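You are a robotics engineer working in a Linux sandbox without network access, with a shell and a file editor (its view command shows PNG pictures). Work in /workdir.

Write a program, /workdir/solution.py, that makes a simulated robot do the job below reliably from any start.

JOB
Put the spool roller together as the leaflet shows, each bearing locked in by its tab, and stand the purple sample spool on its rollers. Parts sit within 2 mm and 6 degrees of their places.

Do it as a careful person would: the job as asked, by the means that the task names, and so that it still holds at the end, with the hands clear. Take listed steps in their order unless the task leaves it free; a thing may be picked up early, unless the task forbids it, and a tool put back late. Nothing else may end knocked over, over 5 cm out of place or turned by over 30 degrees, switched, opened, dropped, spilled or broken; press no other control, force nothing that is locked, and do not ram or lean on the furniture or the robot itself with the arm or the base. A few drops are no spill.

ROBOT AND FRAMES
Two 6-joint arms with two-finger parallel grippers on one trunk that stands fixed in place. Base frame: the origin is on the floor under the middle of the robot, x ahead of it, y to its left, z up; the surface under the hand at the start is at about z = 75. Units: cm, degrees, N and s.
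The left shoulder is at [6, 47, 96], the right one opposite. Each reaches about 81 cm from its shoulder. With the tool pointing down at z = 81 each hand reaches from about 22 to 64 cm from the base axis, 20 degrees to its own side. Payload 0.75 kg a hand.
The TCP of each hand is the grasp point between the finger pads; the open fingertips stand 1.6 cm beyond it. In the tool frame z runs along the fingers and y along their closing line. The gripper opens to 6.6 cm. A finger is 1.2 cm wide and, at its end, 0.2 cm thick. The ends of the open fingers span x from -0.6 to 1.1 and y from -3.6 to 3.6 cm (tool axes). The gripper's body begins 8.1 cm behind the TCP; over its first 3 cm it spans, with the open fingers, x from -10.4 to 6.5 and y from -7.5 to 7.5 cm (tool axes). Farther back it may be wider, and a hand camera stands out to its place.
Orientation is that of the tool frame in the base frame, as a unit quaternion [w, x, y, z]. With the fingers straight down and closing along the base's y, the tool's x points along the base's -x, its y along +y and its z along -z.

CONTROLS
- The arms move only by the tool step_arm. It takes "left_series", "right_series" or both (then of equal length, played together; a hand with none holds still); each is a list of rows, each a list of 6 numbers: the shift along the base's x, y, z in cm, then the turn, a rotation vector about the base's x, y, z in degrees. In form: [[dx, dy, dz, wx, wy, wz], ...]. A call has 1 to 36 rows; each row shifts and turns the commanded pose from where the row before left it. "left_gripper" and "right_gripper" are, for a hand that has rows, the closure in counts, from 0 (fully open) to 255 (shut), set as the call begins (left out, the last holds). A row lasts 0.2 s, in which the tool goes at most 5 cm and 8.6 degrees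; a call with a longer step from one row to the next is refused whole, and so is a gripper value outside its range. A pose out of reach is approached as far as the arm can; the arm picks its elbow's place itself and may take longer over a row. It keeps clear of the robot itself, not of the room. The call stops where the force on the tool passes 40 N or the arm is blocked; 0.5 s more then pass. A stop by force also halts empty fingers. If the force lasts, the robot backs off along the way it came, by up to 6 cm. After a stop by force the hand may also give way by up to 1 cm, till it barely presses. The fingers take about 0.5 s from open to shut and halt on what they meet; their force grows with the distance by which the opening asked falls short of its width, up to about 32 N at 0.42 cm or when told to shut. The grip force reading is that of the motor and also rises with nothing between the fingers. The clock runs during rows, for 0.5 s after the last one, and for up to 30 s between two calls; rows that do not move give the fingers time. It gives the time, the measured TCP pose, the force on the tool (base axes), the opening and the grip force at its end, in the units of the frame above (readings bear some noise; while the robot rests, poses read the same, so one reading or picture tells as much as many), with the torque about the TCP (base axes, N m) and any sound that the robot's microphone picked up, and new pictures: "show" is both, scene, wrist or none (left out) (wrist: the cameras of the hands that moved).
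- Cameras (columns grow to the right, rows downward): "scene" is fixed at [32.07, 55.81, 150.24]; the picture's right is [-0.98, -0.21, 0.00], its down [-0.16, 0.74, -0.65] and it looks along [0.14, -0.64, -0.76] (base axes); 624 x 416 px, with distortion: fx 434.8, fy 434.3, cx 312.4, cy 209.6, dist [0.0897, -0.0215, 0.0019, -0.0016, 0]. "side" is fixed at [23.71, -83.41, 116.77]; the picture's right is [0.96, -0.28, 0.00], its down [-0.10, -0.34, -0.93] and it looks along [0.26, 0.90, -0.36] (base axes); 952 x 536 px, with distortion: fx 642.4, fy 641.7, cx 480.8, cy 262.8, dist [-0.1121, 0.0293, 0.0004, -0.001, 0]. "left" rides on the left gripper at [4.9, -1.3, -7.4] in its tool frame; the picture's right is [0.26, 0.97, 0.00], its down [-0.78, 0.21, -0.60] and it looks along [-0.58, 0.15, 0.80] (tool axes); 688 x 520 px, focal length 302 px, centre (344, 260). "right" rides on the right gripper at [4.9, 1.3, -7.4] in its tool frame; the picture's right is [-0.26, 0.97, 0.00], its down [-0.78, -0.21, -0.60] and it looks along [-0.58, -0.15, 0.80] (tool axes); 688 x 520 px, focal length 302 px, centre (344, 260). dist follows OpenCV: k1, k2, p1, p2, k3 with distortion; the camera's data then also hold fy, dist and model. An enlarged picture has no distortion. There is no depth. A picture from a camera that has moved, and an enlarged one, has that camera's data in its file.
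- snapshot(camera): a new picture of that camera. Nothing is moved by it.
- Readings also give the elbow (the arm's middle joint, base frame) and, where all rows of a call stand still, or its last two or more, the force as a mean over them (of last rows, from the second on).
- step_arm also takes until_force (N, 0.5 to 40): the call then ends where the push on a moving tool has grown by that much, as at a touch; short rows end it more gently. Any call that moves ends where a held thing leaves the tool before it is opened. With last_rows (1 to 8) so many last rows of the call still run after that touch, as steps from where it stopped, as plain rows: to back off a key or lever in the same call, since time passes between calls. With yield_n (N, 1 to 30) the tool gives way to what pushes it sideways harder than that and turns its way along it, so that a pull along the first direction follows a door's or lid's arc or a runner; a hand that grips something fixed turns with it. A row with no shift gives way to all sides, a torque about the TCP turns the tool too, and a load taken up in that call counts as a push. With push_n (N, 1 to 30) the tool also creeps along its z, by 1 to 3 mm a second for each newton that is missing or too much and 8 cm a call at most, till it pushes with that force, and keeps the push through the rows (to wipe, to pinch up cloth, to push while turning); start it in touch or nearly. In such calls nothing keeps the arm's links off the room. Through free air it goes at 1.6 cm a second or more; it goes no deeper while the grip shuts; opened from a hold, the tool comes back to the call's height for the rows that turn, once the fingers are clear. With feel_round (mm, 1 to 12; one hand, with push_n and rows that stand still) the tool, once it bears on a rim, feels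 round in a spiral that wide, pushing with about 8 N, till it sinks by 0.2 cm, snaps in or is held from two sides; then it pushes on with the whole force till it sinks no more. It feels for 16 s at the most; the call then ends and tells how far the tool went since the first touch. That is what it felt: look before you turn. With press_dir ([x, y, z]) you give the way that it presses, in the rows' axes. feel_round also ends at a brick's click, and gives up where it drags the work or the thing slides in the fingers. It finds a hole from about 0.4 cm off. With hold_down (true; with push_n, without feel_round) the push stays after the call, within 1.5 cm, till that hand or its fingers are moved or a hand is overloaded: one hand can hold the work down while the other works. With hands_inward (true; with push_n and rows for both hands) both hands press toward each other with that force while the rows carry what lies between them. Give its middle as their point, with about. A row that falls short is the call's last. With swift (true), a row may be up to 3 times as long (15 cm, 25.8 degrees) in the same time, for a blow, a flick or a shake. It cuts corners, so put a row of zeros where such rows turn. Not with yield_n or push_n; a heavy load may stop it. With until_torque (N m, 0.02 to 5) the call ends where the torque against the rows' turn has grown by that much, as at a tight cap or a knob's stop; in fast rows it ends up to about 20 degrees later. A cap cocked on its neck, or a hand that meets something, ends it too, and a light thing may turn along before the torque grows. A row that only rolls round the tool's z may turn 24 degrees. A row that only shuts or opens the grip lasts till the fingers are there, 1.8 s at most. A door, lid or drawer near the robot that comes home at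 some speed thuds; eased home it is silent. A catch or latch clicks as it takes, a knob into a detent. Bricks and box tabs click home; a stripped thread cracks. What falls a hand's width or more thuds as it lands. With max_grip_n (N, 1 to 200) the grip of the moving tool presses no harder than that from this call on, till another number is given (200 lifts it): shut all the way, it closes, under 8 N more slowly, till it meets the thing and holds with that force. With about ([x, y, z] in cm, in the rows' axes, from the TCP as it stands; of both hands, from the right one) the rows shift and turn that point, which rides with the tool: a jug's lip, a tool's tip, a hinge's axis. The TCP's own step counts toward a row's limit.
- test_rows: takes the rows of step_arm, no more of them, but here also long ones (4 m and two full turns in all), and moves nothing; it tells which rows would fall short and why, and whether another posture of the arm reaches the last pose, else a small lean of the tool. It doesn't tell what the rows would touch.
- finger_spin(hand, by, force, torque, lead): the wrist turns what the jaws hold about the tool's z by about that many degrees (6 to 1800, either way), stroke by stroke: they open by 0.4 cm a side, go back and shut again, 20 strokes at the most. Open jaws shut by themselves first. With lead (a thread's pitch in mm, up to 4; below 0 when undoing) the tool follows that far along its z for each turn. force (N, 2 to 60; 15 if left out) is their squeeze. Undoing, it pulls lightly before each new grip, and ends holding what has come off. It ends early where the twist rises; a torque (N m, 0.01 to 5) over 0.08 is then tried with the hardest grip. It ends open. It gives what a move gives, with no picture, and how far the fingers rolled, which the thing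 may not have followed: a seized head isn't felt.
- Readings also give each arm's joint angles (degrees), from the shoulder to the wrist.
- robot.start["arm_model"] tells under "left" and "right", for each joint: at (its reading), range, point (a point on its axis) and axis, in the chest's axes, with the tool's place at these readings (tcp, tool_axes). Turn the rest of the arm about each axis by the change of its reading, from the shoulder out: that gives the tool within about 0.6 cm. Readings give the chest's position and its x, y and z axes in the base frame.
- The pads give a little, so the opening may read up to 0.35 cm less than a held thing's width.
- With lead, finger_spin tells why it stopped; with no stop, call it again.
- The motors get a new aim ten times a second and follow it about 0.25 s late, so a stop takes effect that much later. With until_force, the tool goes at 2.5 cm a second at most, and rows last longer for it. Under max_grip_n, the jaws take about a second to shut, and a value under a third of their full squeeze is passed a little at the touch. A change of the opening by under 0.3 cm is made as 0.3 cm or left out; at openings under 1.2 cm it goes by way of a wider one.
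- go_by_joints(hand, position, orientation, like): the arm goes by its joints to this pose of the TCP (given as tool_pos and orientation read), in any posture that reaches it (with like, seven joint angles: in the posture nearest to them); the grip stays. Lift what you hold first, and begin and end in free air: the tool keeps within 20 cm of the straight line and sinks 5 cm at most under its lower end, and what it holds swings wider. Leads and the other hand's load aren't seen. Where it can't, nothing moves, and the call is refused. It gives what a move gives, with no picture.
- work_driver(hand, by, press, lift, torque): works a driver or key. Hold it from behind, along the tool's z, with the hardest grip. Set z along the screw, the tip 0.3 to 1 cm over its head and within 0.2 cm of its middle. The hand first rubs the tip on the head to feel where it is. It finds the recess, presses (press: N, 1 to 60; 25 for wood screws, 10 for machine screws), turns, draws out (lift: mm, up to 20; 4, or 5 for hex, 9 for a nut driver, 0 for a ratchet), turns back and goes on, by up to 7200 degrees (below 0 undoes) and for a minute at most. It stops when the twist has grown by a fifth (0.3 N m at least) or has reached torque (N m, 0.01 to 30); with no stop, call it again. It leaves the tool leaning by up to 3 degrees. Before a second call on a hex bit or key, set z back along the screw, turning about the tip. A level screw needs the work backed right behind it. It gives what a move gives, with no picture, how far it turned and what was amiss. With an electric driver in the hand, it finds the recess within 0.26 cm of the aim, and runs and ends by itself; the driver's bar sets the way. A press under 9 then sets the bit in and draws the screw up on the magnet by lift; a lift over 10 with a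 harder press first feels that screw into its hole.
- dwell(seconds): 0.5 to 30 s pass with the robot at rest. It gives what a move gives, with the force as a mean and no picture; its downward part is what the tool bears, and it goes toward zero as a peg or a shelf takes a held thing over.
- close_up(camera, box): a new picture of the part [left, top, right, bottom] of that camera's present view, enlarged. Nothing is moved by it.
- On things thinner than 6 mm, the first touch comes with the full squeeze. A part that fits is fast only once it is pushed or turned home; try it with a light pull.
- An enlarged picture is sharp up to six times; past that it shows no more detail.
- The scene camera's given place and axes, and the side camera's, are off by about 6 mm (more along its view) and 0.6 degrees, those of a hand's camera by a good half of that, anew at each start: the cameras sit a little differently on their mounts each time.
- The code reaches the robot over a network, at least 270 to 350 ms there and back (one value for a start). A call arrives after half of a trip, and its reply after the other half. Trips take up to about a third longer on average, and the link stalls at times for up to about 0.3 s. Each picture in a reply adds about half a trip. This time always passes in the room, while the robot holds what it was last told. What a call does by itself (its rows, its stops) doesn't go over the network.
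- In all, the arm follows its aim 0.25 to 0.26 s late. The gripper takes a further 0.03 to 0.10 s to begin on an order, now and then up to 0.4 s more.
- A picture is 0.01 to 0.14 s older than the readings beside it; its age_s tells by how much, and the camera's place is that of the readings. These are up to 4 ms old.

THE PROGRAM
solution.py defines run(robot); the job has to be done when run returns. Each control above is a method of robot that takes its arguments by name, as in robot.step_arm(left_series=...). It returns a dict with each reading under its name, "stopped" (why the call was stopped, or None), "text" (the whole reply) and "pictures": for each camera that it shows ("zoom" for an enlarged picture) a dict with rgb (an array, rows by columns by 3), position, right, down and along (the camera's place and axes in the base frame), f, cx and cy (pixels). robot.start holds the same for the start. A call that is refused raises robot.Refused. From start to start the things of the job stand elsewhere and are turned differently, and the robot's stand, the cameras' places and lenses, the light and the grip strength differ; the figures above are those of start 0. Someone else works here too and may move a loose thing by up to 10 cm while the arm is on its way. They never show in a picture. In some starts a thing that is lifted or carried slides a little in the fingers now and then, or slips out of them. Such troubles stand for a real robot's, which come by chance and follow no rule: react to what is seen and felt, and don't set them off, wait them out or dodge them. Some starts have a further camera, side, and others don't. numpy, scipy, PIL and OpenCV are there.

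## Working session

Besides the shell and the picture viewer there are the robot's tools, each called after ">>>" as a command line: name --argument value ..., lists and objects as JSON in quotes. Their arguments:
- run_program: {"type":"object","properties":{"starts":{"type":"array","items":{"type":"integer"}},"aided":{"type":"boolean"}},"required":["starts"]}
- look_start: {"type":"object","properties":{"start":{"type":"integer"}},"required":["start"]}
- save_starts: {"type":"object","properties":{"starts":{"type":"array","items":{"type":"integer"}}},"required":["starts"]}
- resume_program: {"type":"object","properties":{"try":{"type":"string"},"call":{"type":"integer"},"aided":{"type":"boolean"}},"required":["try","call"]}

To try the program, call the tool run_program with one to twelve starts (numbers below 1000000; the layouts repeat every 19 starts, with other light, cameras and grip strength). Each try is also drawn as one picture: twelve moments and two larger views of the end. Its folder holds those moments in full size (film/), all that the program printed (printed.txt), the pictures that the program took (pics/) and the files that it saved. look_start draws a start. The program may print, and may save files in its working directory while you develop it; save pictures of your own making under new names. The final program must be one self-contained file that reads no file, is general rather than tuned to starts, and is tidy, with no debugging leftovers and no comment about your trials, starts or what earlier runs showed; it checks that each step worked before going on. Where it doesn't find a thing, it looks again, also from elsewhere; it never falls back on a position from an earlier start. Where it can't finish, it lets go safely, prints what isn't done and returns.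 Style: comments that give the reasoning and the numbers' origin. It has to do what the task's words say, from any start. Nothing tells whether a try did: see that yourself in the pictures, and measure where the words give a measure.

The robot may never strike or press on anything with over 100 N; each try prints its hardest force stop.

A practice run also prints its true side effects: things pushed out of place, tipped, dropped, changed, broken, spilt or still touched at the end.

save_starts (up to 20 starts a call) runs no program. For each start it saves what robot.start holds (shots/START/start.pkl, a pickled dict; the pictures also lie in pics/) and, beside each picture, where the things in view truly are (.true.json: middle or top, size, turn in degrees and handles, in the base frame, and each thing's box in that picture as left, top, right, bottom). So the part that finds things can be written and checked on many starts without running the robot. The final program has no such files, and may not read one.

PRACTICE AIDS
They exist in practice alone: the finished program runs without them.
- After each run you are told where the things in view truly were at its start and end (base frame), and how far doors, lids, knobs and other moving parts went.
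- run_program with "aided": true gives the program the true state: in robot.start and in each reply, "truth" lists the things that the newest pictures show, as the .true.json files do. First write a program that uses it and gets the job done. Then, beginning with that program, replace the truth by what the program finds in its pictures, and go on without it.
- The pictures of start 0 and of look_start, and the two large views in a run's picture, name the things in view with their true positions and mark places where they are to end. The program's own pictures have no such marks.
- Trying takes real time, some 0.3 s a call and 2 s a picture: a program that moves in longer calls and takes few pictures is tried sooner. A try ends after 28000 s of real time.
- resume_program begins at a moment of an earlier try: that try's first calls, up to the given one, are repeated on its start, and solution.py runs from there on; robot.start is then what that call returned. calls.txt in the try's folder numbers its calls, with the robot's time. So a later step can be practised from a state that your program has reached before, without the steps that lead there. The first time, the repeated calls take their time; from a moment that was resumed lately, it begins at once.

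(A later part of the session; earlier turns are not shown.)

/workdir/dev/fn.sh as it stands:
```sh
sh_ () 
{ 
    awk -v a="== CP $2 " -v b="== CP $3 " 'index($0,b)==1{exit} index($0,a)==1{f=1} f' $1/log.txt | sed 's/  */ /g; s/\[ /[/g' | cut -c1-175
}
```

>>> resume_program --try "034_start120" --call 113

```text
start 120: the program ran to its end; ended at 427 s after 63 calls; force stops 0; side effects: none; picture: runs/035_start120/film.png
truly, at the start (base frame, cm): roller base middle [52.9, -3.5, 75.7], turned 178.0 degrees; side frame middle [46.8, 10.2, 77.9], turned 89.0 degrees; roller middle [53.1, 18.5, 76.7], turned -91.0 degrees; small bearing middle [41.9, 15.7, 76.5], turned -91.0 degrees; locking tab middle [41.5, 20.5, 77.2], turned -91.0 degrees; small bearing middle [46.9, 15.6, 76.5], turned -91.0 degrees; locking tab middle [47.0, 20.4, 77.2], turned -91.0 degrees; side frame middle [46.8, -19.2, 77.9], turned -90.0 degrees; roller middle [53.0, -27.5, 76.7], turned -90.0 degrees; small bearing middle [40.9, -22.7, 76.5], turned 144.0 degrees; locking tab middle [41.3, -29.3, 77.2], turned -90.0 degrees; small bearing middle [46.8, -24.5, 76.5], turned -90.0 degrees; locking tab middle [44.3, -32.5, 75.9], turned -76.0 degrees; filament guide middle [47.1, 30.6, 77.7], turned -91.0 degrees; sample spool middle [46.9, -40.3, 82.0], turned -90.0 degrees; spool tray middle [46.8, -31.5, 75.6], turned -90.0 degrees
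truly, at the end (base frame, cm): roller base middle [43.3, -2.8, 75.7], turned -89.0 degrees; side frame middle [46.8, 10.2, 77.9], turned 89.0 degrees; roller middle [53.1, 18.5, 76.7], turned -91.0 degrees; small bearing middle [41.9, 15.7, 76.5], turned -91.0 degrees; locking tab middle [41.5, 20.5, 77.2], turned -91.0 degrees; small bearing middle [46.9, 15.6, 76.5], turned -91.0 degrees; locking tab middle [47.0, 20.4, 77.2], turned -91.0 degrees; side frame middle [46.8, -19.2, 77.9], turned -90.0 degrees; roller middle [53.0, -27.5, 76.7], turned -90.0 degrees; small bearing middle [40.9, -22.7, 76.5], turned 144.0 degrees; locking tab middle [41.3, -29.3, 77.2], turned -90.0 degrees; small bearing middle [46.8, -24.5, 76.5], turned -90.0 degrees; locking tab middle [44.3, -32.5, 75.9], turned -76.0 degrees; filament guide middle [47.1, 30.6, 77.7], turned -91.0 degrees; sample spool middle [46.9, -40.3, 82.0], turned -90.0 degrees; roller tray middle [47.0, 22.6, 75.6], turned -91.0 degrees
```

>>> resume_program --try "034_start121" --call 112

```text
start 121: the program ran to its end; ended at 442 s after 60 calls; force stops 0; side effects: none; picture: runs/036_start121/film.png
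truly, at the start (base frame, cm): roller base middle [50.1, -4.6, 75.7], turned 72.0 degrees; side frame middle [51.7, 10.5, 77.9], turned 95.0 degrees; roller middle [57.1, 19.3, 76.7], turned -85.0 degrees; small bearing middle [46.2, 15.4, 76.5], turned -85.0 degrees; locking tab middle [45.3, 20.1, 77.2], turned -85.0 degrees; small bearing middle [51.2, 15.8, 76.5], turned -85.0 degrees; locking tab middle [50.8, 20.6, 77.2], turned -85.0 degrees; side frame middle [51.8, -19.2, 77.9], turned -90.0 degrees; roller middle [58.0, -27.5, 76.7], turned -90.0 degrees; small bearing middle [46.8, -26.6, 76.5], turned 52.0 degrees; locking tab middle [46.3, -29.3, 77.2], turned -90.0 degrees; small bearing middle [53.6, -24.6, 76.5], turned 1.0 degrees; locking tab middle [53.7, -30.4, 76.3], turned 121.0 degrees; filament guide middle [49.9, 30.8, 77.7], turned -85.0 degrees; sample spool middle [51.9, -40.3, 82.0], turned -90.0 degrees; spool tray middle [51.8, -31.5, 75.6], turned -90.0 degrees
truly, at the end (base frame, cm): roller base middle [48.5, -2.8, 75.7], turned -90.0 degrees; side frame middle [51.7, 10.5, 77.9], turned 95.0 degrees; roller middle [57.1, 19.3, 76.7], turned -85.0 degrees; small bearing middle [46.2, 15.4, 76.5], turned -85.0 degrees; locking tab middle [45.3, 20.1, 77.2], turned -85.0 degrees; small bearing middle [51.2, 15.8, 76.5], turned -85.0 degrees; locking tab middle [50.8, 20.6, 77.2], turned -85.0 degrees; side frame middle [51.8, -19.2, 77.9], turned -90.0 degrees; roller middle [58.0, -27.5, 76.7], turned -90.0 degrees; small bearing middle [46.8, -26.6, 76.5], turned 52.0 degrees; locking tab middle [46.3, -29.3, 77.2], turned -90.0 degrees; small bearing middle [53.6, -24.6, 76.5], turned 1.0 degrees; locking tab middle [53.7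, -30.4, 76.3], turned 121.0 degrees; filament guide middle [49.9, 30.8, 77.7], turned -85.0 degrees; sample spool middle [51.9, -40.3, 82.0], turned -90.0 degrees; roller tray middle [50.6, 22.8, 75.6], turned -85.0 degrees
```

```bash
cd /workdir/runs; for d in 035_start120 036_start121; do sed 's/  */ /g' $d/log.txt | cut -c1-130 | grep -v "scan\|recognise" | awk '/take /{t++} t==0 || !/move|glide|press/'; done
```

```text
picked (0.0, '034_start120', 113) 286.7
== CP 113 place_base t 0 cpu 1 pics 0
 drag 113 [61.67 -6.13 75.64] -89.85274511286372
 move 115 [58.02 -5.98 77.73] [-5.2 -4.6 1. ]
 glide 116 [58.15 -6.03 76.45] [-2. -2.7 4. ]
 press 118 [53.01 -5.19 76.49] [-1.9 -1.7 1.6]
 move 119 [53.04 -5.26 80.33] [-0.1 1. -2.5]
 FIND AGAIN base [56.73 -5.37 75.64]
 dragged [56.56 -5.49 75.65] -90.83083952317371
 look base True [56.54 -5.44 75.65] [-0.02 0.06 0. 0.08 -0.08 0.06] sp 0.53 sh 0.97 vw 0.90 col 1.00 p002_look_base
 take 126 right base cost 9.0 w 6.06 gap 6.60 lean 42 [56.54 -5.44 75.65]
 last look 0.98 p003_lastlook
 shut 5.99
 took gap 5.99 miss [-0.04 0. 0.29 0. 0.17 0. ]
 put_down 138 base [44.32 -7.74 75. ]
 hold 141 True [-0.04 0.01 0.14 0.11 1.23 0.37] raw [-0.05 0.01 0.17 0.12 1.22 0.37] lean 42 sp 0.00 sh 0.95 vw 0.73 col 0.98 p004
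 look base True [44.28 -7.48 75.65] [ 0.08 0.23 0.08 -0.07 0.26 0.34] sp 0.49 sh 0.99 vw 0.93 col 0.98 p005_look_base
 look base True [44.25 -7.59 75.65] [-0.03 -0.11 -0. 0.03 -0.02 0.01] sp 0.37 sh 0.99 vw 0.87 col 1.00 p006_look_base
 take 154 right base cost 2.1 w 6.06 gap 6.60 lean 0 [44.25 -7.59 75.65]
 last look 1.00 p007_lastlook
 shut 6.01
 took gap 6.01 miss [-0.12 0. 0.09 0. 0.2 0. ]
 put_down 164 base [42.85 -3.24 75. ]
 hold 167 True [-0.02 0.01 -0.02 0.02 -0.53 0.21] raw [-0.01 0.02 -0.03 0.03 -0.53 0.21] lean 1 sp 0.17 sh 0.92 vw 0.65 col 0.79 p
 look base True [42.84 -3.02 75.65] [ 0.08 0.15 -0.08 -0.31 -0.11 0.13] sp 0.02 sh 0.99 vw 0.86 col 0.85 p009_look_base
picked (0.0, '034_start121', 112) 289.9
== CP 112 place_base t 0 cpu 1 pics 0
 drag 112 [59.1 -5.25 75.64] 159.7219751436909
 move 116 [53.78 -7.19 77.65] [-4.6 -4.3 1.2]
 glide 117 [53.84 -7.08 76.22] [-4.4 -2.5 3. ]
 press 119 [48.34 -5.83 76.24] [-1.9 -0.7 0.5]
 move 120 [48.32 -5.92 79.94] [ 1.5 0.1 -2.4]
 FIND AGAIN base [54.22 -4.18 75.64]
 dragged [54.61 -4.9 75.64] 153.13756462841158
 look base True [54.82 -4.93 75.66] [ 0.21 -0.03 0.02 0.06 0.02 -0.03] sp 0.27 sh 0.91 vw 0.98 col 1.00 p002_look_base
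 take 128 left base cost 14.7 w 6.06 gap 6.60 lean 42 [54.82 -4.93 75.66]
 last look 0.95 p003_lastlook
 shut 5.99
 took gap 5.99 miss [-0.08 0. 0.01 0. -0.09 0. ]
 put_down 135 base [49.48 -4.33 75. ]
 hold 137 True [ 0.03 -0.01 -0.01 0.69 -0.49 0.27] raw [ 0.05 -0.02 -0.06 0.69 -0.49 0.27] lean 42 sp 0.09 sh 0.91 vw 0.65 col 1.0
 look base True [49.55 -4.46 75.67] [-0. -0.21 0.06 -0.23 0.24 0.89] sp 0.44 sh 0.91 vw 0.98 col 1.00 p005_look_base
 look base True [49.47 -4.3 75.64] [-0.08 0.16 -0.03 -0.06 0.1 0.04] sp 0.20 sh 0.98 vw 0.86 col 1.00 p006_look_base
 take 150 right base cost 3.2 w 6.06 gap 6.60 lean 15 [49.47 -4.3 75.64]
 last look 0.92 p007_lastlook
 shut 6.00
 took gap 6.00 miss [-0.01 0. -0.13 0. -0.07 0. ]
 put_down 161 base [48.07 -2.83 75. ]
 hold 164 True [-0.11 0.01 -0.03 -0.11 -0.2 -0.17] raw [-0.14 0. 0. -0.1 -0.18 -0.16] lean 15 sp 0.00 sh 0.96 vw 0.67 col 0.91 p00
 look base True [48.24 -2.81 75.64] [ 0.23 0.06 0.01 0.04 0.05 -0.15] sp 0.11 sh 1.00 vw 0.85 col 1.00 p009_look_base
```

```bash
cd /workdir/runs; for f in $(grep -l "left the tool" 0[123]*/log.txt); do awk -v f=$f '/== CP/{cp=$3" "$4" "$5; n++} /STOPPED.*left the tool/{print f, n, cp, $2}' $f; done; echo; for d in 02[0-8]* 034*; do awk -v d=$d '/== CP/{cp=$3" "$5; n++} / hold [0-9]+/{split($0,a,"[][]"); split(a[4],v," "); if(v[3]>0.25||v[3]<-0.3) printf "%s:%s z%.2f  ", substr(d,10), cp, v[3]}' $d/log.txt; done; echo
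```

```text
021_start67/log.txt 1 96 place_base t 111
021_start68/log.txt 3 127 build_in frame 139
022_start87/log.txt 2 95 place_base t 109
025_start91/log.txt 3 155 build_in frame 168
025_start92/log.txt 2 95 place_base t 108
025_start93/log.txt 13 439 build_in bearing 451
025_start94/log.txt 10 364 build_in bearing 377
028_start102/log.txt 22 802 build_in spool 818

10:298 roller z0.43  10:588 bearing z0.26  9:447 tab z0.35  68:233 roller z0.42  76:682 tab z0.27  77:414 bearing z0.27  77:571 tab z0.30  77:797 spool z0.36  80:212 roller z-0.33  80:443 bearing z0.27  81:659 tab z0.41  81:705 tab z0.28  81:757 guide z-0.52  84:857 tab z0.34  86:578 tab z-0.89  87:236 roller z0.33  87:594 tab z0.30  88:118 frame z0.43  88:236 bearing z0.41  91:203 frame z0.33  92:720 spool z0.58  92:720 spool z0.42  92:720 spool z0.33  93:249 roller z0.45  93:284 roller z0.39  96:161 frame z0.38  96:581 tab z0.37  100:173 roller z0.28  100:644 tab z0.50  102:575 tab z0.33  102:703 tab z0.52  104:689 tab z0.39  105:205 roller z0.31  112:836 spool z0.32  113:200 frame z0.51  116:620 tab z0.35  117:663 guide z-0.50  117:781 guide z0.30  117:863 guide z0.61  117:893 guide z0.27  117:973 guide z1.18  118:122 frame z0.29  119:463 tab z0.36  128:707 spool z0.41  128:707 spool z0.30  
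```

```bash
cd /workdir/runs; . ../dev/fn.sh; sh_ 028_start102 802 99999 | cut -c1-150 | head -60; sed -n 812,820p 028_start102/calls.txt
```

```text
== CP 802 build_in spool t 1705 cpu 137 pics 210
 look spool True [51.63 -40.3 82. ] [0.18 -0.02 -0. -0.02 0. -0.58] sp 0.00 sh 0.96 vw 0.94 col 0.67 p152_look_spool
 take 807 right spool cost 5.5 w 5.00 gap 6.60 lean 30 [51.63 -40.3 82. ]
 last look 0.63 p153_lastlook
 STOPPED 818 stopped in row 9 (right hand): the held thing left the tool; the commanded pose is now the measured one
Trying again: stopped in row 9 (right hand): the held thing left the tool; the commanded pose is now the measured one
 recover 819 [(0.0, array([1.37, 0.1 , -2.19, -0.08, 0.32, -0.16]))]
 FIND AGAIN spool [51.6 -40.42 82. ]
 recognise right spool YES [51.65 -40.32 82.01] sp 0.00 sh 0.98 vw 0.99 col 0.76 p154_rec_spool_y
 scan right [51.6 -40.42 76. ] t 1751 cpu 140 []
== CP 823 build_in spool t 1751 cpu 140 pics 215
 look spool True [51.65 -40.37 81.99] [-0. -0.06 -0. -0.08 0. -0.09] sp 0.00 sh 0.98 vw 0.78 col 0.83 p155_look_spool
 take 826 right spool cost 5.9 w 5.00 gap 6.60 lean 30 [51.65 -40.37 81.99]
 last look 0.71 p156_lastlook
 took gap 4.98 miss [-0. 0. 0.02 -0. -0.02 0. ]
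 hold 840 True [0.07 -0.04 -0.06 0.15 1. -0.27] raw [0.07 -0.04 -0.08 0.14 1.08 -0.26] lean 30 sp 0.04 sh 0.95 vw 0.59 col 0.76 p157_hold
 assembly 842 right True [-0.03 -0.07 -0.01 -0.17 0.08 -0.17] z 75.00 whole 0.97 sp 0.00 sh 0.98 vw 0.09 col 0.22 p158_asm
 peck 843
 glide 845 [0.02 -0.1 0.44 0.2 -0.1 -0.23] F [-1.1 -1.2 -2.2]
 glide 846 [-0.03 0.03 -0.06 -0.22 -0.11 0.02] F [-1.3 -2.3 -2. ]
 seat 846
 glide 847 [-0.05 0.06 -0.08 0.03 -0.11 -0.02] F [1.2 0.8 -2.6]
 assembly 853 right True [0.04 0. -0.01 0.29 -0.42 0.13] z 74.99 whole 0.80 sp 0.08 sh 0.83 vw 0.43 col 0.91 p159_asm
 sits 854 right spool True [0.1 0.14 -0.02 -0.37 0. -0.01] sp 0.00 sh 0.95 vw 0.93 col 0.58 p160_sits
== CP 854 None t 1813 cpu 143 pics 222
== CP 854 None t 1813 cpu 143 pics 222
undone {}
END t 1821 cpu 143 calls 855 pics 222 built 15
812 1734.7 s step_arm
813 1736.0 s step_arm
814 1737.3 s step_arm
815 1739.0 s step_arm
816 1740.2 s step_arm
817 1742.1 s step_arm
818 1744.5 s step_arm
819 1745.6 s go_by_joints
820 1748.0 s step_arm
```

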